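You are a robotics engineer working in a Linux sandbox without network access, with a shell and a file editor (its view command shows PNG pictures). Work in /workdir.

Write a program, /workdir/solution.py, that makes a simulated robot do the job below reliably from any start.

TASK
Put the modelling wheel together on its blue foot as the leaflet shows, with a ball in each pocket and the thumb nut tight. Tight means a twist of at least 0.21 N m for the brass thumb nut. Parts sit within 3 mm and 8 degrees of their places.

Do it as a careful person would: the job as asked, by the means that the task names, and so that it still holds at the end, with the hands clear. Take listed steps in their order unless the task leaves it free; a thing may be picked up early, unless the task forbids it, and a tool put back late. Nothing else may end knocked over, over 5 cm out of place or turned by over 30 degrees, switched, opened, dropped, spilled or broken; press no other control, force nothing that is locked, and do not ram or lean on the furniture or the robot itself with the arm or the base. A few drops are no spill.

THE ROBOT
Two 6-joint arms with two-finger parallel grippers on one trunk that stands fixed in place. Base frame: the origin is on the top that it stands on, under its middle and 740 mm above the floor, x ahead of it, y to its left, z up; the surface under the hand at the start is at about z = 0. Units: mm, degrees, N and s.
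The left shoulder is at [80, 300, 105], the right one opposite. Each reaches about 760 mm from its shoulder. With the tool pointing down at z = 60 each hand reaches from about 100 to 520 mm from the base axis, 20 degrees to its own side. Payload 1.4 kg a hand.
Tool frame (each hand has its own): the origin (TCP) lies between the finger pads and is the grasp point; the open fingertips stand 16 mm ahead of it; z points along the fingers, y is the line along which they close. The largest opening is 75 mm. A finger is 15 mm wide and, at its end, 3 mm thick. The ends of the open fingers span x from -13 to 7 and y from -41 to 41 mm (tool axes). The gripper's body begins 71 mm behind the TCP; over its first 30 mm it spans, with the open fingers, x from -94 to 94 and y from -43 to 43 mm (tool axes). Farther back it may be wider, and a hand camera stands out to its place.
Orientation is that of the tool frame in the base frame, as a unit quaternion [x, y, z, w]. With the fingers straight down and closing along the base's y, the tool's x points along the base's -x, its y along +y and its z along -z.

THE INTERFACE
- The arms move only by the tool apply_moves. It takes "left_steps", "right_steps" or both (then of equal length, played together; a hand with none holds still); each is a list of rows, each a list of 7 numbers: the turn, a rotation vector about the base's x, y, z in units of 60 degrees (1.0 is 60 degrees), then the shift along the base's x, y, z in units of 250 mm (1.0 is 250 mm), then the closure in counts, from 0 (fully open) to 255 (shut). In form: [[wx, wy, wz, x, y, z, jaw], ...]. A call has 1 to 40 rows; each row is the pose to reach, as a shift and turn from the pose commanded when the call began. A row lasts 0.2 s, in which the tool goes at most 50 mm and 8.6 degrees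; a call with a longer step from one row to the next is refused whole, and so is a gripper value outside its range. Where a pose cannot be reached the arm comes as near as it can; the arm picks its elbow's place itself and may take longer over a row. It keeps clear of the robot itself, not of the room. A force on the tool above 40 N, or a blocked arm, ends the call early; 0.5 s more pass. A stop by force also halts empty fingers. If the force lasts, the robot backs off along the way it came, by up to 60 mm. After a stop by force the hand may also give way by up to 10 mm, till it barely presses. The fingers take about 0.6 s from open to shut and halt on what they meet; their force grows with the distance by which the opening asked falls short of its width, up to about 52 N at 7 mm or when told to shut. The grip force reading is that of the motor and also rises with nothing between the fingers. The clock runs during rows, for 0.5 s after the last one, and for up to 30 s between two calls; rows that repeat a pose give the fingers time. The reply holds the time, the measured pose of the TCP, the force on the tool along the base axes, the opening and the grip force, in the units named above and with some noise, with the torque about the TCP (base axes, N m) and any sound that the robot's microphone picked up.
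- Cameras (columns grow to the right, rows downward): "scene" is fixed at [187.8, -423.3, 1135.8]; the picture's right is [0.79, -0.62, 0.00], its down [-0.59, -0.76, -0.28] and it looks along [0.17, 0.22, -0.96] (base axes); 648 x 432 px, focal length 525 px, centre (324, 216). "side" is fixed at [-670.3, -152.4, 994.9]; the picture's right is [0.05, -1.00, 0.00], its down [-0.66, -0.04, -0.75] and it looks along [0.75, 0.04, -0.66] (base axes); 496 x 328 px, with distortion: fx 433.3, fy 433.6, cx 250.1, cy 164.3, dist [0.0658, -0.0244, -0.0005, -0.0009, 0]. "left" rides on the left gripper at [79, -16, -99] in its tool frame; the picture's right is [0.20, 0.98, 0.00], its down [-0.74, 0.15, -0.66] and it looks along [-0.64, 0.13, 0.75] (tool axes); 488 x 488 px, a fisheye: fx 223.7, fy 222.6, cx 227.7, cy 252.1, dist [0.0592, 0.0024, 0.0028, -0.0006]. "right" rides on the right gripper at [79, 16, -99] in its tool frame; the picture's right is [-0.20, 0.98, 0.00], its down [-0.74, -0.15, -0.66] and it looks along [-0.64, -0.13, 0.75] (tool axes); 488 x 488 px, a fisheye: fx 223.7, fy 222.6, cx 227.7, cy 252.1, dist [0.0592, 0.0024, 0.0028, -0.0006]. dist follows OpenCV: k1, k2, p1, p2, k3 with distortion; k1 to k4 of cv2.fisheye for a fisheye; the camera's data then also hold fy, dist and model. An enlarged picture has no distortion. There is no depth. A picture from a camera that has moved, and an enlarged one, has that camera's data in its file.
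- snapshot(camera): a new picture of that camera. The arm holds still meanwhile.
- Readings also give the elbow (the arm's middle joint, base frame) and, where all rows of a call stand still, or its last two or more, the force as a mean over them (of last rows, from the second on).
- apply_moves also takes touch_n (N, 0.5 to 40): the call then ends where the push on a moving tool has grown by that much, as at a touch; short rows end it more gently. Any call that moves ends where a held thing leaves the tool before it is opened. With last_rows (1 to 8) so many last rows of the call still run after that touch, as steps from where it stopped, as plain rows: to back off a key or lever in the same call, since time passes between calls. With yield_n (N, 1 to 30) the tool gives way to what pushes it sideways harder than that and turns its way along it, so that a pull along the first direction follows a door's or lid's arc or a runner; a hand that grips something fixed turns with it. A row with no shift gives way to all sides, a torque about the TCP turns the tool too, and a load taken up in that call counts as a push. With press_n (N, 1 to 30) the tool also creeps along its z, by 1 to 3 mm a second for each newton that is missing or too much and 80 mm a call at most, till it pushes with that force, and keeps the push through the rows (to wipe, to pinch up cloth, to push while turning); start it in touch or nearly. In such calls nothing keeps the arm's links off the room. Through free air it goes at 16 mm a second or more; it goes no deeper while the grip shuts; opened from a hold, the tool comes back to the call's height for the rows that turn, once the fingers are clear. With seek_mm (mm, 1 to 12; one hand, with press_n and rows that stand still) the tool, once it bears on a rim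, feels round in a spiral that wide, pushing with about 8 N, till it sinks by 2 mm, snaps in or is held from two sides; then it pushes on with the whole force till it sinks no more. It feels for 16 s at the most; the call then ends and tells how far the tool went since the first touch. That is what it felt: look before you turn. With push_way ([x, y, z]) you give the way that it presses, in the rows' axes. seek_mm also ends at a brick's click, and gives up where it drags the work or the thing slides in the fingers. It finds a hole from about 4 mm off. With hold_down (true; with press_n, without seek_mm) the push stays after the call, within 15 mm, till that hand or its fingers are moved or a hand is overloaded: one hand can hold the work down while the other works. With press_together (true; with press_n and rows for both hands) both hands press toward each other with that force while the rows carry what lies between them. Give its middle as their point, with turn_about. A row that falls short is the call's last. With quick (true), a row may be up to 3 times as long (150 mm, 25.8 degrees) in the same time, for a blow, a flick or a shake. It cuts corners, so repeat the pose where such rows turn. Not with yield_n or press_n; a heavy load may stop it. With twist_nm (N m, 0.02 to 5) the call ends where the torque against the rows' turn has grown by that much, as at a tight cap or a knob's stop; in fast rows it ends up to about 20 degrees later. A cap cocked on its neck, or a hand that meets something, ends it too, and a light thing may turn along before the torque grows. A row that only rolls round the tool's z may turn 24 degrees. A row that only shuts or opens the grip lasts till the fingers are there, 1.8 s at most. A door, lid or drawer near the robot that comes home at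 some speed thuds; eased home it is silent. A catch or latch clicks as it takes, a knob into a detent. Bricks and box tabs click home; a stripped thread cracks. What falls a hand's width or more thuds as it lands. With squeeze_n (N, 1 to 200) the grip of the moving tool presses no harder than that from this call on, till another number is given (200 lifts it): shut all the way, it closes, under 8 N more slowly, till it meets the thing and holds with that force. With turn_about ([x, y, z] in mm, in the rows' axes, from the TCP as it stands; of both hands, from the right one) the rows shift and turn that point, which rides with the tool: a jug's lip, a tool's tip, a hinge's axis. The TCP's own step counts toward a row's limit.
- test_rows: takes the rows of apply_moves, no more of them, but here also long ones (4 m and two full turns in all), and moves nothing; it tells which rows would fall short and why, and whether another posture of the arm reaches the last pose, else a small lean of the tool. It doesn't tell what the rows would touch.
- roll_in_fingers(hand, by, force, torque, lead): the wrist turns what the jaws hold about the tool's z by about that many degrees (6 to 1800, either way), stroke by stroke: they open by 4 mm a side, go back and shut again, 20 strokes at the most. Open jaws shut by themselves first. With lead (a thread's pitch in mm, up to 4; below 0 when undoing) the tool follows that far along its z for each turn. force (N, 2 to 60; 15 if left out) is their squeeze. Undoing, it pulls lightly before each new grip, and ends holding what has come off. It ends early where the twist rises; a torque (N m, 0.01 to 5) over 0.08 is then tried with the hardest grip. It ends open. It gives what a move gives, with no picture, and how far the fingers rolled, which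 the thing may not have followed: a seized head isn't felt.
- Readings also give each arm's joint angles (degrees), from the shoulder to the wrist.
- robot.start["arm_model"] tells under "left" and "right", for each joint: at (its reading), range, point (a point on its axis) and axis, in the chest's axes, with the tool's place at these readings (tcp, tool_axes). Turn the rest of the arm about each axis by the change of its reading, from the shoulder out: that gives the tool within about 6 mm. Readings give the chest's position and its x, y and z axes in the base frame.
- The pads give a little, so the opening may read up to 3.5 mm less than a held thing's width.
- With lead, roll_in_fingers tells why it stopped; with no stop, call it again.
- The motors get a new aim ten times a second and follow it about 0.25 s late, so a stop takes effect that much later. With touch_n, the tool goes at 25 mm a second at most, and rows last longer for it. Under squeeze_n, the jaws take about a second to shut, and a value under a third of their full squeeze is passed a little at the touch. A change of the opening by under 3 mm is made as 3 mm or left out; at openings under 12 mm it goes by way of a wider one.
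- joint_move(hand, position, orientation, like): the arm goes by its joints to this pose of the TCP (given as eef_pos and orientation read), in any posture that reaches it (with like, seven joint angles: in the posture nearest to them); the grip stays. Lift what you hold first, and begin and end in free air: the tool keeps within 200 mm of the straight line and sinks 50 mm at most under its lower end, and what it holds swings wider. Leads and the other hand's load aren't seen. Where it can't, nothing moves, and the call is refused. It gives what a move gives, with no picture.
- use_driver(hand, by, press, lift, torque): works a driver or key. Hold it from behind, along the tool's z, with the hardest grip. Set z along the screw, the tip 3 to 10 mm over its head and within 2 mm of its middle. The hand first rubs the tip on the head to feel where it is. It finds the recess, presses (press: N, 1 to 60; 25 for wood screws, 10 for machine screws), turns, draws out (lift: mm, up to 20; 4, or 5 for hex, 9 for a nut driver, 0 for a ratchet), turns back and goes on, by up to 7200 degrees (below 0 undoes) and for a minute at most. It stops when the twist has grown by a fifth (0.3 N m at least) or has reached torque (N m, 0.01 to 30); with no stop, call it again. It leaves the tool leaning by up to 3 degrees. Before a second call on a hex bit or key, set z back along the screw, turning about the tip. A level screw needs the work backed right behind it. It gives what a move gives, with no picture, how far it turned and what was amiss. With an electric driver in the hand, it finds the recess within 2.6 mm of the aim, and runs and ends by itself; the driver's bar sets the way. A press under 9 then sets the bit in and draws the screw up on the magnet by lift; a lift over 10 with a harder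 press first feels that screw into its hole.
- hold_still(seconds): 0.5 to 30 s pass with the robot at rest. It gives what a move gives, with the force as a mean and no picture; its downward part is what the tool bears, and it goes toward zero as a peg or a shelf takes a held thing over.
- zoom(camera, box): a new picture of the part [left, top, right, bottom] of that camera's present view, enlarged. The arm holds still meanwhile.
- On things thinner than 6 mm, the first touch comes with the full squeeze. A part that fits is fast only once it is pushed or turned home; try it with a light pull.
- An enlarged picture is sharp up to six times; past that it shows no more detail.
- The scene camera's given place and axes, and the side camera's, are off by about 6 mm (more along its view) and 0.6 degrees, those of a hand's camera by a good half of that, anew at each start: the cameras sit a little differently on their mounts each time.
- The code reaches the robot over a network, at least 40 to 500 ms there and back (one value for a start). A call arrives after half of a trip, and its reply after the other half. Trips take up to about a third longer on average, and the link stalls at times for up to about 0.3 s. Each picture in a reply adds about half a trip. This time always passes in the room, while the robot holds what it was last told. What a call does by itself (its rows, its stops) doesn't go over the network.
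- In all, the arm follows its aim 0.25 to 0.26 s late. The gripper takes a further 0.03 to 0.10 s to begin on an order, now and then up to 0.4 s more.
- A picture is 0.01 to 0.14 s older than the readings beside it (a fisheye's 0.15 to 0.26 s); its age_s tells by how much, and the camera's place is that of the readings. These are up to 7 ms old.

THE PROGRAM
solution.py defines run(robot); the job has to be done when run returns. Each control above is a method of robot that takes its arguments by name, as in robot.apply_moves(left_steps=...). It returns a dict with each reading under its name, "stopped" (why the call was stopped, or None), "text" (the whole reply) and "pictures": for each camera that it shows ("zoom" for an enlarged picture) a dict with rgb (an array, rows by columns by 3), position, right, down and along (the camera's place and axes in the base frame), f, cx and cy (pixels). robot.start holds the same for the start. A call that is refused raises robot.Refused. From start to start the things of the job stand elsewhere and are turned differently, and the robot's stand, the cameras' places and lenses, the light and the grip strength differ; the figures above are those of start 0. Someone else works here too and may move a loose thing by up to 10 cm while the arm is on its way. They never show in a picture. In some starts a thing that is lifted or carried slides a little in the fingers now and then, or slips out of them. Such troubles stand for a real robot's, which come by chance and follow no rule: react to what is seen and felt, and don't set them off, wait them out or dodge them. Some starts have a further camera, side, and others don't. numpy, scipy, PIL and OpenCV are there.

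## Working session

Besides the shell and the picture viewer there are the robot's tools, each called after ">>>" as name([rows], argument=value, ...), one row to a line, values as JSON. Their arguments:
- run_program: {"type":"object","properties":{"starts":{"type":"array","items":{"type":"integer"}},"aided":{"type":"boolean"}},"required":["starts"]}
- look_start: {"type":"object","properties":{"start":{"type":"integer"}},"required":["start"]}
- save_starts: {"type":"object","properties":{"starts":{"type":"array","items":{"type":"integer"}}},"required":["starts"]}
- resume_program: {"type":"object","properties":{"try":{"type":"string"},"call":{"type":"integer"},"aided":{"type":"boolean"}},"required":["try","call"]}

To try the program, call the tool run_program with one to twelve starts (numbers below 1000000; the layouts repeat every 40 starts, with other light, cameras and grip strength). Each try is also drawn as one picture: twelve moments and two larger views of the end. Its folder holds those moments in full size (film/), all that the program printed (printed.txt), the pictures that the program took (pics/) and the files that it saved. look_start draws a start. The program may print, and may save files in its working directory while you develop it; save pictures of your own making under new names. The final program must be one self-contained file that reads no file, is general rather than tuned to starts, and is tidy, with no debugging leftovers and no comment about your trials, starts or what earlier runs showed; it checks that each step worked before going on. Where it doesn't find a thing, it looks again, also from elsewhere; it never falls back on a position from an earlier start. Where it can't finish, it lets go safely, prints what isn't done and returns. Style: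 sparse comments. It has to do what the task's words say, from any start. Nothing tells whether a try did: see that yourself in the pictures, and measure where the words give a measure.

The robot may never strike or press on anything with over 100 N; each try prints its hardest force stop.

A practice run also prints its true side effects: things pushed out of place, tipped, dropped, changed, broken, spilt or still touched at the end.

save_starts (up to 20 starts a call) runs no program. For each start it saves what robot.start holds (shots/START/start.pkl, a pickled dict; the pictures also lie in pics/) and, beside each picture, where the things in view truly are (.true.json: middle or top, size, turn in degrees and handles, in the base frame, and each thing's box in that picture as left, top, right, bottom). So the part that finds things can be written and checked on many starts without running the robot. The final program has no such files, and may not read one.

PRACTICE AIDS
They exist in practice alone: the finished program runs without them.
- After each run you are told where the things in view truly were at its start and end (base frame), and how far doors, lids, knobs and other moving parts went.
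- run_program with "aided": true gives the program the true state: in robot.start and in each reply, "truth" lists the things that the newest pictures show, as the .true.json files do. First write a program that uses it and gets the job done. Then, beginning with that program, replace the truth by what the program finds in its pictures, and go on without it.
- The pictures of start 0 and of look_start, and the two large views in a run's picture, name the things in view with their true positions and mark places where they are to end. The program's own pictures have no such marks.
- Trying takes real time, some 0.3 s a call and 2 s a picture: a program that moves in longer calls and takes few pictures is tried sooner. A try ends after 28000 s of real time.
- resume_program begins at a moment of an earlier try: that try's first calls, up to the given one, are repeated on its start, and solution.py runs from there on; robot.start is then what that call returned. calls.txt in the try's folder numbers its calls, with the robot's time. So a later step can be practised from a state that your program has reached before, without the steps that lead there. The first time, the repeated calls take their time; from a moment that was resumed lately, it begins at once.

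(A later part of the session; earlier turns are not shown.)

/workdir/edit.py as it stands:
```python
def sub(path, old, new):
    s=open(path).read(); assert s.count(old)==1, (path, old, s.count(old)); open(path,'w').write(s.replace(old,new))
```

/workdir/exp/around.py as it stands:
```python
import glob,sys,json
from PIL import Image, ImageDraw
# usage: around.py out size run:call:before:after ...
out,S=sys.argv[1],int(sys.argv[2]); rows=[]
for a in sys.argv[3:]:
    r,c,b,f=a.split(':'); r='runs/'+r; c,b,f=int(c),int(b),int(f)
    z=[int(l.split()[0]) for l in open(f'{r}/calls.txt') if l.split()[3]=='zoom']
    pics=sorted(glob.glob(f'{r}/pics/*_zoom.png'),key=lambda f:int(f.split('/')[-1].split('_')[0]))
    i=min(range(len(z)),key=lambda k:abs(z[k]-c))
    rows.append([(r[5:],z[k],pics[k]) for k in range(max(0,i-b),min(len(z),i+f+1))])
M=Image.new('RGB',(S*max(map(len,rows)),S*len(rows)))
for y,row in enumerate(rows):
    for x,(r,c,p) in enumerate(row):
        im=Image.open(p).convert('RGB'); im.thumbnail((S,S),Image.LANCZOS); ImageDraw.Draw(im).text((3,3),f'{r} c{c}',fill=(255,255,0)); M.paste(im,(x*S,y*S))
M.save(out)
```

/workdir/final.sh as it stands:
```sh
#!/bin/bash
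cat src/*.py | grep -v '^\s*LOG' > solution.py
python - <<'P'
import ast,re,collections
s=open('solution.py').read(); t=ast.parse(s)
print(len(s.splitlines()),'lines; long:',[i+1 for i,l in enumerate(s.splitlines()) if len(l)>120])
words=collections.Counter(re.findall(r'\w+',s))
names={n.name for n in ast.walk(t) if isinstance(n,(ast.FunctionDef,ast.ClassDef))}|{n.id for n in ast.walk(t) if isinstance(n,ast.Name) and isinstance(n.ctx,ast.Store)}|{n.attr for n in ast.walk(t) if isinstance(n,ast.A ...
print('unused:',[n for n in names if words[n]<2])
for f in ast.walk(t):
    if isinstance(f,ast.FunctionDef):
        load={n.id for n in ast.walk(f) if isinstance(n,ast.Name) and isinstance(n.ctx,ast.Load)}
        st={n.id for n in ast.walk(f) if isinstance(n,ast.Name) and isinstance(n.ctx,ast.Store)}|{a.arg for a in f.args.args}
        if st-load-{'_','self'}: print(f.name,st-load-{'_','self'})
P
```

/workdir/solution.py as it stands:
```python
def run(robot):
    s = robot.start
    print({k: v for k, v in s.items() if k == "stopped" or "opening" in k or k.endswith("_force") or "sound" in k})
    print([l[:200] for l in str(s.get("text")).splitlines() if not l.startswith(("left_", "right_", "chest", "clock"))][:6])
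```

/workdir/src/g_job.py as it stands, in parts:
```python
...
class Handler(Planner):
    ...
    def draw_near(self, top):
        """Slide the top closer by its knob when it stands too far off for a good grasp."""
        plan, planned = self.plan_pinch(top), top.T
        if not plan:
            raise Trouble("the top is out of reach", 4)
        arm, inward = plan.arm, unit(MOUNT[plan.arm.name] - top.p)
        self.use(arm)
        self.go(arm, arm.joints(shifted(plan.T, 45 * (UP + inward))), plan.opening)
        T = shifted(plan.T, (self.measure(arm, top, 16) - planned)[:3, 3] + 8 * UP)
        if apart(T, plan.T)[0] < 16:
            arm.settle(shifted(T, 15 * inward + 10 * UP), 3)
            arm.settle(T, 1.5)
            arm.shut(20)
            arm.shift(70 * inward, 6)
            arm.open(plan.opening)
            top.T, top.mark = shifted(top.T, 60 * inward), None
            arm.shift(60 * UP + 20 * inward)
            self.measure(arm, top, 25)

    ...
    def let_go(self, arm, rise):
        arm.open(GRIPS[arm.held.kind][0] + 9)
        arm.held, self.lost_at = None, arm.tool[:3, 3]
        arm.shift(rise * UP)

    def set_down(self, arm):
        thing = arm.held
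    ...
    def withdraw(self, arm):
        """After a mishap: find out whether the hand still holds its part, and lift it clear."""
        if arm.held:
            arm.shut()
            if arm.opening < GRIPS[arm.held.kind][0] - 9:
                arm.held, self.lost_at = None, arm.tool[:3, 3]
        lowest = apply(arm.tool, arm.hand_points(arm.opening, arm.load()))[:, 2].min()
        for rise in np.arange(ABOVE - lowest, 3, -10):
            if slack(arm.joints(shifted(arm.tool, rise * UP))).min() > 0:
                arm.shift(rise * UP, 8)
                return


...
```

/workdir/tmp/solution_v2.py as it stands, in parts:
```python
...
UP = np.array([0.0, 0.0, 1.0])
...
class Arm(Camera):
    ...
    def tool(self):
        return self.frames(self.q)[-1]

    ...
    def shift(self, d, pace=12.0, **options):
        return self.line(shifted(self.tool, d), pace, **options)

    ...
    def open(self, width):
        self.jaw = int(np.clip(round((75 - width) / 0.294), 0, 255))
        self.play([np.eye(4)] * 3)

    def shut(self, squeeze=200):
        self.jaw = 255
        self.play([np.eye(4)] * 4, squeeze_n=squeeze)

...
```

```bash
cd /workdir && cp tmp/solution_v2.py solution.py; sed -n 368,392p runs/034_start33/calls.txt | tr '\n' ';'; echo; sed -n 40,43p runs/034_start33/calls.txt; ls runs/039_start33 runs/039_start33/film runs/034_start33/film; grep -il "trouble\|mishap" runs/0{29,30,32}_*/log.txt | head -30; grep -h -i "trouble\|mishap" runs/0{27,28,29,30,32}_*/log.txt | cut -c1-150 | sed 's/^[0-9. ]*//' | sort | uniq -c | sort -rn | head -30; cat exp/full.py | head -70
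```

```text
368 628.7 s zoom;369 632.7 s apply_moves;370 633.9 s apply_moves;371 634.0 s zoom;372 636.6 s apply_moves;373 638.2 s apply_moves;374 639.2 s apply_moves;375 641.9 s apply_moves;376 645.5 s apply_moves;377 647.1 s apply_moves;378 653.8 s apply_moves;379 654.0 s zoom;380 654.3 s zoom;381 654.6 s zoom;382 654.7 s zoom;383 655.0 s zoom;384 664.3 s apply_moves;385 665.5 s apply_moves;386 665.5 s zoom;387 666.9 s apply_moves;388 667.0 s zoom;389 668.1 s apply_moves;390 670.5 s apply_moves;391 671.7 s apply_moves;392 672.7 s apply_moves;
40 97.4 s apply_moves
41 98.8 s apply_moves
42 100.1 s apply_moves
43 101.3 s apply_moves
runs/034_start33/film:
00_0s.png
01_33s.png
02_69s.png
03_95s.png
04_125s.png
05_157s.png
06_219s.png
07_283s.png
08_352s.png
09_439s.png
10_578s.png
11_706s.png

runs/039_start33:
calls.txt
film
film.png
printed.txt
solution.py

runs/039_start33/film:
00_642s.png
01_642s.png
02_642s.png
03_642s.png
04_642s.png
05_642s.png
06_648s.png
07_648s.png
08_648s.png
09_648s.png
10_648s.png
11_648s.png
runs/029_start52/log.txt
runs/029_start80/log.txt
runs/029_start85/log.txt
runs/029_start86/log.txt
runs/029_start95/log.txt
runs/029_start99/log.txt
runs/030_start123/log.txt
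runs/030_start127/log.txt
runs/030_start135/log.txt
runs/030_start137/log.txt
runs/030_start160/log.txt
runs/030_start80/log.txt
runs/032_start21/log.txt
runs/032_start26/log.txt
runs/032_start62/log.txt
runs/032_start66/log.txt
runs/032_start67/log.txt
runs/032_start69/log.txt
      2 [290] TROUBLE the scene camera does not see the place
      1 [922] TROUBLE the nut is not where it was
      1 [830] TROUBLE the nut is not where it was
      1 [722] TROUBLE the nut is not where it was
      1 [634] TROUBLE the nut is not where it was
      1 [535] TROUBLE the nut is not where it was
      1 [483] TROUBLE stopped in row 9 (right hand): the held thing left the tool; the commanded pose is now the measured one
      1 [455] TROUBLE stopped in row 13 (right hand): the held thing left the tool; the commanded pose is now the measured one
      1 [442] TROUBLE the nut is not where it was
      1 [439] TROUBLE the nut does not screw down 2
      1 [412] TROUBLE the top does not sit in its place
      1 [387] TROUBLE stopped in row 5 (right hand): the held thing left the tool; the commanded pose is now the measured one
      1 [384] TROUBLE the foot is not where it was
      1 [379] TROUBLE stopped in row 12 (right hand): the held thing left the tool; the commanded pose is now the measured one
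      1 [378] TROUBLE the foot is not where it was
      1 [35] TROUBLE the cage is not where it was
      1 [347] TROUBLE stopped in row 6 (right hand): the held thing left the tool; the commanded pose is now the measured one
      1 [346] TROUBLE stopped in row 5 (right hand): the held thing left the tool; the commanded pose is now the measured one
      1 [344] TROUBLE the top is not where it was
      1 [300] TROUBLE the collar does not slide onto the spindle
      1 [297] TROUBLE the collar is not where it was
      1 [296] TROUBLE stopped in row 11 (right hand): the held thing left the tool; the commanded pose is now the measured one
      1 [287] TROUBLE the scene camera does not see the place
      1 [284] TROUBLE the scene camera does not see the place
      1 [281] TROUBLE the scene camera does not see the place
      1 [278] TROUBLE the scene camera does not see the place
      1 [275] TROUBLE the scene camera does not see the place
      1 [272] TROUBLE the scene camera does not see the place
      1 [269] TROUBLE the scene camera does not see the place
      1 [267] TROUBLE stopped in row 5 (right hand): the held thing left the tool; the commanded pose is now the measured one
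_run = run
def run(robot):
    try:
        if CK:
            job = LOAD(robot, CK)
            for kind in ORDER[ORDER.index(job.extra['kind']):]: job.persist(job.add, kind)
            job.clear_hands(); print('done')
        else: _run(robot)
    except Exception:
        LOG(traceback.format_exc()); print(traceback.format_exc()[-300:])
    print('; '.join(_troubles)[:400], 'real', int(time.time() - _t0), 'cpu', int(time.process_time()))
```

```bash
cd /workdir && for a in 35:365 36:475; do s=${a%:*}; c=${a#*:}; echo -n "$a  "; awk -v c=$c '{if($1>=c-13 && $1<=c+9) printf "%s%s(%.1f) ", $1, substr($4,1,1), $2-p; p=$2}' runs/034_start$s/calls.txt; echo; done; grep -h -B6 -A3 "TROUBLE stopped in row 1[23]" runs/0{27,28,29,30,32}_*/log.txt | cut -c1-170; cat build.sh; wc -l exp/*dev* src/*dev* 2>/dev/null; python exp/around.py tmp/chk.png 300 034_start33:381:0:3 034_start31:407:0:3
```

```text
35:365  352a(4.4) 353a(1.2) 354z(0.2) 355a(2.6) 356a(1.0) 357a(1.0) 358a(1.4) 359a(1.2) 360a(1.0) 361a(2.9) 362a(3.3) 363a(1.2) 364a(2.0) 365z(0.1) 366a(2.3) 367z(0.1) 368a(2.6) 369a(1.4) 370a(2.8) 371a(3.1) 372a(1.6) 373a(6.5) 374z(0.2) 
36:475  462a(1.7) 463a(4.3) 464a(1.5) 465z(0.4) 466a(4.4) 467a(1.7) 468z(0.4) 469a(2.9) 470a(1.9) 471a(3.3) 472a(4.0) 473a(1.5) 474a(2.3) 475z(0.5) 476a(4.8) 477a(1.6) 478z(0.4) 479a(2.0) 480z(0.4) 481a(1.6) 482a(2.5) 483a(1.4) 484a(1.7) 
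[374]    . r 3 [ 1.2 -0.8  7.4] 85  p [ 764.3 -355.5  119.7] F [-1.   0.3 -1.5] tz 0.03 w 50.1 g 0.1 t 750.8 
[375]    . r 4 [15.  -0.4 -9.3] 85  p [ 780.  -355.6  118.4] F [-2.7 -0.2 -0.8] tz 0.01 w 50.1 g 0.0 t 752.5 
[376]    . r 3 [-0.7 -0.3 -8. ] 85  p [ 779.4 -356.7  108.5] F [-1.   0.3 -1.1] tz -0.04 w 50.1 g 0.0 t 753.9 
[377]    . r 2 [-0.1  0.8  1.9] 85  p [ 776.9 -355.9  103.6] F [ 0.3  0.3 -1.2] tz -0.05 w 50.1 g 0.0 t 755.1 
[378]    . r 3 [0. 0. 0.] 255 {'squeeze_n': 20} p [ 777.4 -356.4  107.4] F [1.8 0.2 2.1] tz -0.05 w 25.5 g 16.5 t 758.1 
[379]    . r 13 [-70.5   4.   -1.3] 255  p [ 711.7 -352.4  101.7] F [ 2.6 -0.4 -0.2] tz -0.02 w 13.5 g 0.0 t 761.2 ['stopped in row 12 (right hand): the held thing left t
[379] TROUBLE stopped in row 12 (right hand): the held thing left the tool; the commanded pose is now the measured one
[380]    . r 5 [ 0.2 -0.1 28.8] 255  p [ 712.4 -351.8  128.1] F [ 0.2 -0.2 -0.5] tz 0.02 w 0.0 g 21.5 t 763.0 
[381]    . r 33 [-752.4 -121.4   29.9] 255  p [ -40.3 -474.4  157.8] F [ 0.1 -0.8 -0.2] tz -0.01 w 0.0 g 21.6 t 770.5 
[382] TRUE top [ 752. -361.   48.] tilt 0
--
[450] note right top q 0.95 seen 1.0 shift [ 1.4 -0.5 -3.9] tilt 0.14 mark [ 795.7 -348.4   -0.1] local [-0.7 -0.4 -1. ] 0.01
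[451]    . r 9 [ 31.   -1.9 -30.7] 85  p [ 763.4 -354.7  121.9] F [-3.4 -0.1  0. ] tz -0.02 w 49.7 g 0.0 t 895.1 
[452]    . r 4 [ 14.   -0.9 -10.8] 85  p [ 776.2 -356.5  112.6] F [ 1.5 -0.1 -0.1] tz -0.01 w 49.7 g 0.0 t 896.6 
[453]    . r 2 [ 1.2  0.9 -1.5] 85  p [ 777.6 -355.4  110.8] F [-1.3 -0.1  0.1] tz 0.05 w 49.7 g 0.1 t 897.7 
[454]    . r 3 [0. 0. 0.] 255 {'squeeze_n': 20} p [ 777.  -355.4  106.2] F [-3.9  0.7 -0.5] tz -0.02 w 26.0 g 16.7 t 900.9 
[455]    . r 13 [-69.7   3.3  -1.7] 255  p [ 707.2 -351.6  101.3] F [ 2.9  0.1 -0.6] tz 0.0 w 16.7 g 0.0 t 904.2 ['stopped in row 13 (right hand): the held thing left the
[455] TROUBLE stopped in row 13 (right hand): the held thing left the tool; the commanded pose is now the measured one
[456]    . r 5 [-0.  -0.  29.3] 255  p [ 707.6 -350.6  128. ] F [ 1.  -0.3 -1.1] tz -0.01 w 0.0 g 0.1 t 905.9 
[457]    . r 29 [-682.3 -146.4   30. ] 255  p [  23.5 -498.7  162.2] F [ 0.  -0.3  0.1] tz -0.02 w 0.0 g 0.1 t 912.5 
[458] TRUE top [ 741. -360.   48.] tilt 0
#!/bin/bash
# build.sh exp/eN.py [runs/NNN_startS call]  -> solution.py (dev build, optionally with an embedded checkpoint)
cat src/*.py exp/debug.py > solution.py
if [ -n "$2" ]; then echo "CK_CALL = $3; CK = '$(base64 -w0 $2/ck_$3.pkl)'" >> solution.py; else echo "CK = None" >> solution.py; fi
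cat $1 >> solution.py
0 total
```

View /workdir/runs/039_start33/film/11_648s.png

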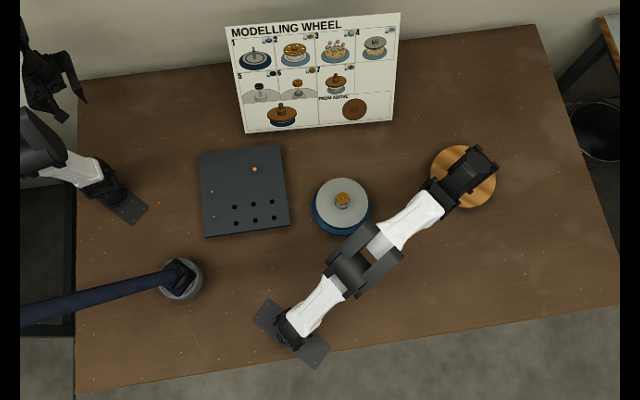

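```bash
cd /workdir && cat > ed1.py <<'P'
from edit import sub
p='src/g_job.py'
sub(p,'''            arm.shut(20)
            arm.shift(70 * inward, 6)
''','''            arm.shut(32)
            arm.shift(70 * inward + 4 * UP, 6)
''')
sub(p,'''        """After a mishap: find out whether the hand still holds its part, and lift it clear."""''',
'''        """After a mishap: find out whether the hand still holds its part, let go of anything else, and lift clear."""''')
sub(p,'''                arm.held, self.lost_at = None, arm.tool[:3, 3]
        lowest''','''                arm.held, self.lost_at = None, arm.tool[:3, 3]
        elif arm.jaw == 255 and arm.opening > 3:
            arm.open(arm.opening + 14)
        lowest''')
P
python ed1.py; ./final.sh; diff solution.py tmp/solution_v2.py; cp solution.py tmp/solution_v3.py; ./build.sh exp/full.py; ls runs | sed 's/.*start//' | sort -n | uniq | tr '\n' ' '
```

```text
1960 lines; long: []
unused: ['__lt__', '__bool__']
eye {'q'}
motions {'q'}
1564,1565c1564,1565
<             arm.shut(32)
<             arm.shift(70 * inward + 4 * UP, 6)
---
>             arm.shut(20)
>             arm.shift(70 * inward, 6)
1674c1674
<         """After a mishap: find out whether the hand still holds its part, let go of anything else, and lift clear."""
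---
>         """After a mishap: find out whether the hand still holds its part, and lift it clear."""
1679,1680d1678
<         elif arm.jaw == 255 and arm.opening > 3:
<             arm.open(arm.opening + 14)
0 1 2 3 4 5 6 7 8 9 10 11 12 13 15 16 17 18 19 20 21 22 23 24 25 26 27 28 29 30 31 32 33 34 35 36 37 38 39 40 43 45 46 48 49 52 54 55 57 62 65 66 67 68 69 80 82 83 85 86 87 91 95 97 99 120 123 127 132 135 137 160 
```

>>> run_program(starts=[71,73,75,76], aided=true)

```text
start 71: the program ran to its end; ended at 631 s after 387 calls; force stops 0; side effects: none; picture: runs/040_start71/film.png
truly, at the start (base frame, mm): brass ball cage middle [308.0, 55.0, 24.0], turned -48.0 degrees; steel ball middle [131.0, 119.0, 24.0], turned 102.0 degrees; steel ball middle [138.0, -35.0, 10.0], turned 62.0 degrees; steel ball middle [341.0, 150.0, 10.0], turned -180.0 degrees; steel ball middle [255.0, 200.0, 24.0], turned 26.0 degrees; steel ball middle [393.0, 3.0, 10.0], turned -141.0 degrees; steel ball middle [72.0, 72.0, 24.0], turned -12.0 degrees; aluminium turning plate middle [511.0, -249.0, 12.0], turned 144.0 degrees; steel collar middle [330.0, 225.0, 5.0], turned -27.0 degrees; round plywood top middle [796.0, -328.0, 48.0], turned 90.0 degrees; brass thumb nut middle [44.0, -157.0, 6.0], turned -140.0 degrees; iron wheel foot middle [325.0, -141.0, 44.0], turned -45.0 degrees; bearing board middle [209.0, 99.0, 13.0], turned -45.0 degrees; leaflet middle [582.0, 102.0, 133.0], turned -48.0 degrees
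truly, at the end (base frame, mm): brass ball cage middle [326.0, -141.0, 32.0], turned -80.0 degrees; steel ball middle [298.0, -108.0, 32.0], turned 114.0 degrees; steel ball middle [341.0, -99.0, 32.0], turned 78.0 degrees; steel ball middle [354.0, -175.0, 32.0], turned 153.0 degrees; steel ball middle [282.0, -149.0, 32.0], turned -48.0 degrees; steel ball middle [369.0, -134.0, 32.0], turned -156.0 degrees; steel ball middle [310.0, -183.0, 32.0], turned -104.0 degrees; aluminium turning plate middle [326.0, -141.0, 54.0], turned 147.0 degrees; steel collar middle [325.0, -141.0, 70.0], turned -82.0 degrees; round plywood top middle [326.0, -141.0, 97.0], turned 121.0 degrees; brass thumb nut middle [325.0, -141.0, 81.0], turned -109.0 degrees; bearing board middle [209.0, 99.0, 13.0], turned -45.0 degrees; iron wheel foot middle [325.0, -141.0, 44.0], turned -45.0 degrees
The wheel is assembled; the twist on the nut read 0.40 N m.
 real 588 cpu 96

start 73: the program ran to its end; ended at 635 s after 380 calls; force stops 0; side effects: none; picture: runs/040_start73/film.png
truly, at the start (base frame, mm): brass ball cage middle [339.0, 35.0, 24.0], turned -45.0 degrees; steel ball middle [106.0, 48.0, 10.0], turned 4.0 degrees; steel ball middle [519.0, -88.0, 10.0], turned -65.0 degrees; steel ball middle [269.0, 139.0, 24.0], turned 37.0 degrees; steel ball middle [361.0, -85.0, 10.0], turned 111.0 degrees; steel ball middle [148.0, 107.0, 10.0], turned -1.0 degrees; steel ball middle [200.0, -161.0, 10.0], turned -55.0 degrees; aluminium turning plate middle [375.0, -459.0, 12.0], turned 79.0 degrees; steel collar middle [304.0, -99.0, 19.0], turned -164.0 degrees; round plywood top middle [735.0, -451.0, 48.0], turned 78.0 degrees; brass thumb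 nut middle [197.0, -16.0, 20.0], turned 0.0 degrees; iron wheel foot middle [396.0, -212.0, 44.0], turned -45.0 degrees; bearing board middle [279.0, 28.0, 13.0], turned -45.0 degrees; leaflet middle [624.0, 40.0, 133.0], turned -48.0 degrees
truly, at the end (base frame, mm): brass ball cage middle [396.0, -212.0, 32.0], turned -82.0 degrees; steel ball middle [369.0, -177.0, 32.0], turned -69.0 degrees; steel ball middle [413.0, -170.0, 32.0], turned -25.0 degrees; steel ball middle [379.0, -252.0, 32.0], turned -22.0 degrees; steel ball middle [440.0, -206.0, 32.0], turned 116.0 degrees; steel ball middle [352.0, -217.0, 32.0], turned -73.0 degrees; steel ball middle [423.0, -247.0, 32.0], turned -53.0 degrees; aluminium turning plate middle [396.0, -212.0, 54.0], turned 112.0 degrees; steel collar middle [396.0, -212.0, 70.0], turned 147.0 degrees; round plywood top middle [396.0, -212.0, 97.0], turned 110.0 degrees; brass thumb nut middle [396.0, -212.0, 81.0], turned -80.0 degrees
The wheel is assembled; the twist on the nut read 0.41 N m.
 real 614 cpu 96

start 75: the program ran to its end; ended at 688 s after 388 calls; force stops 0; side effects: none; picture: runs/040_start75/film.png
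truly, at the start (base frame, mm): brass ball cage middle [313.0, 7.0, 24.0], turned -42.0 degrees; steel ball middle [475.0, -92.0, 10.0], turned 110.0 degrees; steel ball middle [184.0, 16.0, 24.0], turned 36.0 degrees; steel ball middle [285.0, -107.0, 24.0], turned 62.0 degrees; steel ball middle [340.0, -173.0, 10.0], turned -157.0 degrees; steel ball middle [219.0, 103.0, 24.0], turned 134.0 degrees; steel ball middle [186.0, -175.0, 10.0], turned 98.0 degrees; aluminium turning plate middle [584.0, -412.0, 12.0], turned -53.0 degrees; steel collar middle [469.0, -164.0, 5.0], turned -157.0 degrees; round plywood top middle [781.0, -571.0, 48.0], turned -88.0 degrees; brass thumb nut middle [278.0, 122.0, 20.0], turned 32.0 degrees; iron wheel foot middle [396.0, -283.0, 44.0], turned -45.0 degrees; bearing board middle [254.0, -3.0, 13.0], turned -42.0 degrees; leaflet middle [644.0, -2.0, 133.0], turned -44.0 degrees
truly, at the end (base frame, mm): brass ball cage middle [396.0, -282.0, 32.0], turned -94.0 degrees; steel ball middle [422.0, -246.0, 32.0], turned 82.0 degrees; steel ball middle [371.0, -318.0, 32.0], turned -30.0 degrees; steel ball middle [415.0, -322.0, 32.0], turned 32.0 degrees; steel ball middle [440.0, -286.0, 32.0], turned 129.0 degrees; steel ball middle [352.0, -279.0, 32.0], turned 49.0 degrees; steel ball middle [378.0, -243.0, 32.0], turned 63.0 degrees; aluminium turning plate middle [396.0, -283.0, 54.0], turned -47.0 degrees; steel collar middle [396.0, -283.0, 70.0], turned 167.0 degrees; round plywood top middle [397.0, -283.0, 97.0], turned -70.0 degrees; brass thumb nut middle [396.0, -283.0, 81.0], turned -47.0 degrees
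The wheel is assembled; the twist on the nut read 0.35 N m.
229:there is no way to take the nut; 347:the top is not where it was real 605 cpu 109

start 76: the program ran to its end; ended at 652 s after 382 calls; force stops 0; side effects: none; picture: runs/040_start76/film.png
truly, at the start (base frame, mm): brass ball cage middle [409.0, 24.0, 15.0], turned 41.0 degrees; steel ball middle [235.0, 98.0, 24.0], turned 112.0 degrees; steel ball middle [190.0, -147.0, 10.0], turned 87.0 degrees; steel ball middle [456.0, -95.0, 10.0], turned 55.0 degrees; steel ball middle [282.0, -94.0, 10.0], turned -127.0 degrees; steel ball middle [174.0, -21.0, 24.0], turned -92.0 degrees; steel ball middle [307.0, 49.0, 24.0], turned 56.0 degrees; aluminium turning plate middle [510.0, -324.0, 12.0], turned 55.0 degrees; steel collar middle [114.0, -115.0, 5.0], turned -120.0 degrees; round plywood top middle [770.0, -295.0, 48.0], turned -51.0 degrees; brass thumb nut middle [222.0, 154.0, 20.0], turned 125.0 degrees; iron wheel foot middle [361.0, -177.0, 44.0], turned -45.0 degrees; bearing board middle [244.0, 64.0, 13.0], turned -45.0 degrees; leaflet middle [621.0, 90.0, 133.0], turned -45.0 degrees
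truly, at the end (base frame, mm): brass ball cage middle [361.0, -176.0, 32.0], turned 54.0 degrees; steel ball middle [320.0, -194.0, 32.0], turned 68.0 degrees; steel ball middle [366.0, -132.0, 32.0], turned 49.0 degrees; steel ball middle [396.0, -202.0, 32.0], turned 35.0 degrees; steel ball middle [401.0, -159.0, 32.0], turned -133.0 degrees; steel ball middle [326.0, -150.0, 32.0], turned -67.0 degrees; steel ball middle [356.0, -220.0, 32.0], turned -11.0 degrees; aluminium turning plate middle [361.0, -176.0, 54.0], turned 59.0 degrees; steel collar middle [361.0, -177.0, 70.0], turned 157.0 degrees; round plywood top middle [361.0, -176.0, 97.0], turned -19.0 degrees; brass thumb nut middle [361.0, -177.0, 81.0], turned 38.0 degrees; bearing board middle [244.0, 64.0, 13.0], turned -45.0 degrees
The wheel is assembled; the twist on the nut read 0.41 N m.
 real 609 cpu 115
```

```bash
cd /workdir && for s in 71 73 75 76; do echo == $s; grep -h -A3 "'squeeze_n': 32" runs/040_start$s/log.txt | cut -c1-140; done; grep -h -B6 -A6 "TROUBLE" runs/040_start75/log.txt | cut -c1-150; ./final.sh; cmp solution.py tmp/solution_v3.py && echo tidy
```

```text
== 71
[353]    . r 3 [0. 0. 0.] 255 {'squeeze_n': 32} p [ 786.1 -329.2   98.8] F [1.  0.4 2.2] tz -0.03 w 25.6 g 31.3 t 576.6 
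[354]    . r 13 [-69.6   2.9   2.9] 255  p [ 717.1 -325.3   97.4] F [ 2.  -0.4 -0.3] tz 0.01 w 25.6 g 31.4 t 579.8 
[355]    . r 2 [0. 0. 0.] 85  p [ 716.9 -325.7   96.7] F [-1.5 -0.3 -1.1] tz -0.02 w 49.6 g 0.0 t 581.0 
[356]    . r 7 [-20.1   0.7  59.9] 85  p [ 696.9 -325.4  158.5] F [ 0.9 -0.3 -0.9] tz 0.02 w 49.6 g 0.1 t 583.0 
== 73
[344]    . r 3 [0. 0. 0.] 255 {'squeeze_n': 32} p [ 725.8 -452.5   92.8] F [-1.3  0.2  0.3] tz -0.01 w 25.9 g 28.8 t 581.5 
[345]    . r 13 [-68.1  16.1   3.1] 255  p [ 657.1 -436.    91.6] F [ 2.4  0.  -0.4] tz 0.0 w 25.9 g 29.1 t 584.7 
[346]    . r 2 [0. 0. 0.] 85  p [ 656.6 -436.6   92.4] F [ 1.3 -0.3 -0.5] tz 0.0 w 49.9 g 0.0 t 586.0 
[347]    . r 7 [-19.1   4.9  59.9] 85  p [ 640.2 -431.1  157.1] F [0.7 0.  0.1] tz -0.02 w 49.9 g 0.1 t 588.0 
== 75
[357]    . r 3 [0. 0. 0.] 255 {'squeeze_n': 32} p [ 699.9 -566.3   95.7] F [-3.2  1.3  0.3] tz 0.03 w 26.0 g 27.7 t 636.2 
[358]    . r 13 [-64.8  26.1   2.8] 255  p [ 634.2 -540.5   94.9] F [ 2.9 -1.5 -2.1] tz -0.03 w 25.7 g 28.2 t 639.4 
[359]    . r 2 [0. 0. 0.] 85  p [ 634.7 -540.6   95.6] F [ 0.3 -0.4 -0.6] tz 0.04 w 49.9 g 0.1 t 640.6 
[360]    . r 7 [-18.3   7.8  59.8] 85  p [ 617.3 -532.8  157.9] F [ 0.  -0.2 -0.9] tz -0.01 w 49.9 g 0.0 t 642.6 
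== 76
[350]    . r 3 [0. 0. 0.] 255 {'squeeze_n': 32} p [ 755.8 -295.4   95.7] F [ 0.9 -0.7  1.2] tz -0.02 w 26.0 g 28.0 t 599.2 
[351]    . r 13 [-69.2  -1.9   2.9] 255  p [ 685.6 -297.3   95.1] F [ 2.3 -0.2 -0.2] tz -0.02 w 26.0 g 28.6 t 602.4 
[352]    . r 2 [0. 0. 0.] 85  p [ 686.4 -297.3   96.2] F [ 1.2  0.3 -0.8] tz 0.0 w 50.2 g 0.0 t 603.6 
[353]    . r 7 [-20.2  -0.8  60. ] 85  p [ 667.5 -299.3  158.2] F [ 0.   0.1 -0.6] tz -0.01 w 50.2 g 0.1 t 605.6 
[226]    . r 6 [ 0.3 -0.  48. ] 129  p [ 396.9 -283.4  134.2] F [-1.3  0.6 -2.1] tz 0.02 w 37.4 g 0.0 t 367.8 
[227]    . r 5 [25.8  1.4 -3.3] 129  p [ 422.7 -282.   132.3] F [-1.4 -0.1 -0.5] tz -0.01 w 37.4 g 0.2 t 369.5 
[228]    . r 2 [0. 0. 0.] 0  p [ 421.6 -282.4  130.5] F [ 1.4 -0.3  0. ] tz -0.01 w 74.9 g 0.2 t 370.9 
[229] spindle right collar q 0.96 b 0.98 seen 1.0 off [-1.   1.6 -0.3] tilt 0.36
[229] CHECKPOINT nut
[229] PLAN nut [293.7 134.5   0. ] none cpu 9.76
[229] TROUBLE there is no way to take the nut 2
[230]    . r 23 [-461.6 -190.8   27.5] 0  p [ -38.4 -472.8  158.8] F [ 0.5 -0.3 -0.1] tz 0.0 w 74.9 g 0.1 t 386.4 
[231] note scene board q 0.97 seen 1.0 shift [-0.4 -0.2 -0.9] tilt 0.11 mark [265.1   4.8   0. ] local [-0.1 -0.  -0.1] 0.01
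[232] note scene foot q 0.8 seen 1.0 shift [-0.7  1.5 -1.4] tilt 0.55 mark [ 403.7 -275.8    0. ] local [ 0.   0.  -0.1] 0.12
[233] note scene top q 0.94 seen 1.0 shift [ 1.2  1.5 -0.4] tilt 0.47 mark [ 785.5 -566.2    0. ] local [ 0.1  0.1 -0. ] 0.15
[234] note scene nut q 0.86 seen 1.0 shift [-3.2 -4.6 13.9] tilt 0.03 mark [286.3 126.7  14. ] local [ 0.  0. -0.] 0.0
[235] spindle scene nut q 0.58 b 0.0 seen 1.0 off [-6.5  1.7  7.4] tilt 0.35
--
[344] spindle right nut q 0.87 b 0.94 seen 1.0 off [ 0.1 -0.7 -0.7] tilt 0.63
[344] CHECKPOINT top
[345]    . r 17 [ 303.7 -270.2    4. ] 0  p [ 724.  -550.5  135.6] F [-0.3  0.4  1. ] tz 0.01 w 74.9 g 0.0 t 612.1 
[346]    . r 2 [0. 0. 0.] 85  p [ 724.4 -550.2  135.6] F [-0.2  0.8  0.8] tz 0.03 w 49.9 g 0.1 t 613.3 
[347] TRUE top [ 712. -570.   48.] tilt 0
[347] WEAK top 0.0 0.31 0.88
[347] TROUBLE the top is not where it was
[348]    . r 33 [-764.4   77.    22.4] 85  p [ -39.9 -475.4  158. ] F [-0.3 -0.7  0.8] tz 0.0 w 49.9 g 0.0 t 621.2 
[349] note scene board q 1.0 seen 1.0 shift [ 0.1  0.1 -1. ] tilt 0.06 mark [260.9   1.6  -0. ] local [-0.   0.  -0.2] 0.02
[350] note scene foot q 0.82 seen 1.0 shift [ 0.5  0.2 -1.3] tilt 0.37 mark [ 400.8 -279.    -0. ] local [ 0.1 -0.  -0.2] 0.14
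[351] spindle scene top q 0.4 b 0.0 seen 1.0 off [-1.2  6.6 -0.7] tilt 0.48
[352] note scene top q 0.86 seen 1.0 shift [0. 0. 0.] tilt 0.13 mark [ 714.7 -565.6   -0. ] local [ 0.  0. -0.] 0.02
[353]    . r 29 [699.  -73.9 -20.8] 85  p [ 659.5 -547.6  137.4] F [-2.3 -0.3 -0.1] tz 0.03 w 49.9 g 0.0 t 629.6 
1960 lines; long: []
unused: ['__lt__', '__bool__']
eye {'q'}
motions {'q'}
tidy
```

```bash
cd /workdir && cmp solution.py tmp/solution_v3.py; grep -n "#" solution.py | cut -c1-140; grep -n "open(\"\|open('\|truth\|LOG\|print(\|^import\|^from" solution.py
```

```text
20:# ---------------------------------------------------------------- geometry
90:# ---------------------------------------------------------------- arm kinematics
175:# ---------------------------------------------------------------- pictures
246:# ---------------------------------------------------------------- shapes of the things
355:# ---------------------------------------------------------------- fitting shapes to edges
485:# ---------------------------------------------------------------- cameras, arms and their calibration
768:# ---------------------------------------------------------------- finding things by colour and shape
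957:# ---------------------------------------------------------------- what stands on the table
1042:# ---------------------------------------------------------------- moving and looking
1332:# ---------------------------------------------------------------- choosing grasps
1334:# width across the grip, and heights on the part that the fingertips stay above
1514:# ---------------------------------------------------------------- taking parts and putting them down
1688:# ---------------------------------------------------------------- the job
1872:        # a nut that is upside down drops over the thread and spins freely
1:import contextlib
2:import itertools
4:import cv2
5:import numpy as np
6:from scipy.spatial import ConvexHull
1947:                    print(f"While clearing the {arm.name} hand: {trouble}")
1957:        print(f"The wheel is assembled; the twist on the nut read {job.twist:.2f} N m.")
1959:        print(f"Not done: {', '.join(todo)} ({trouble}).")
```

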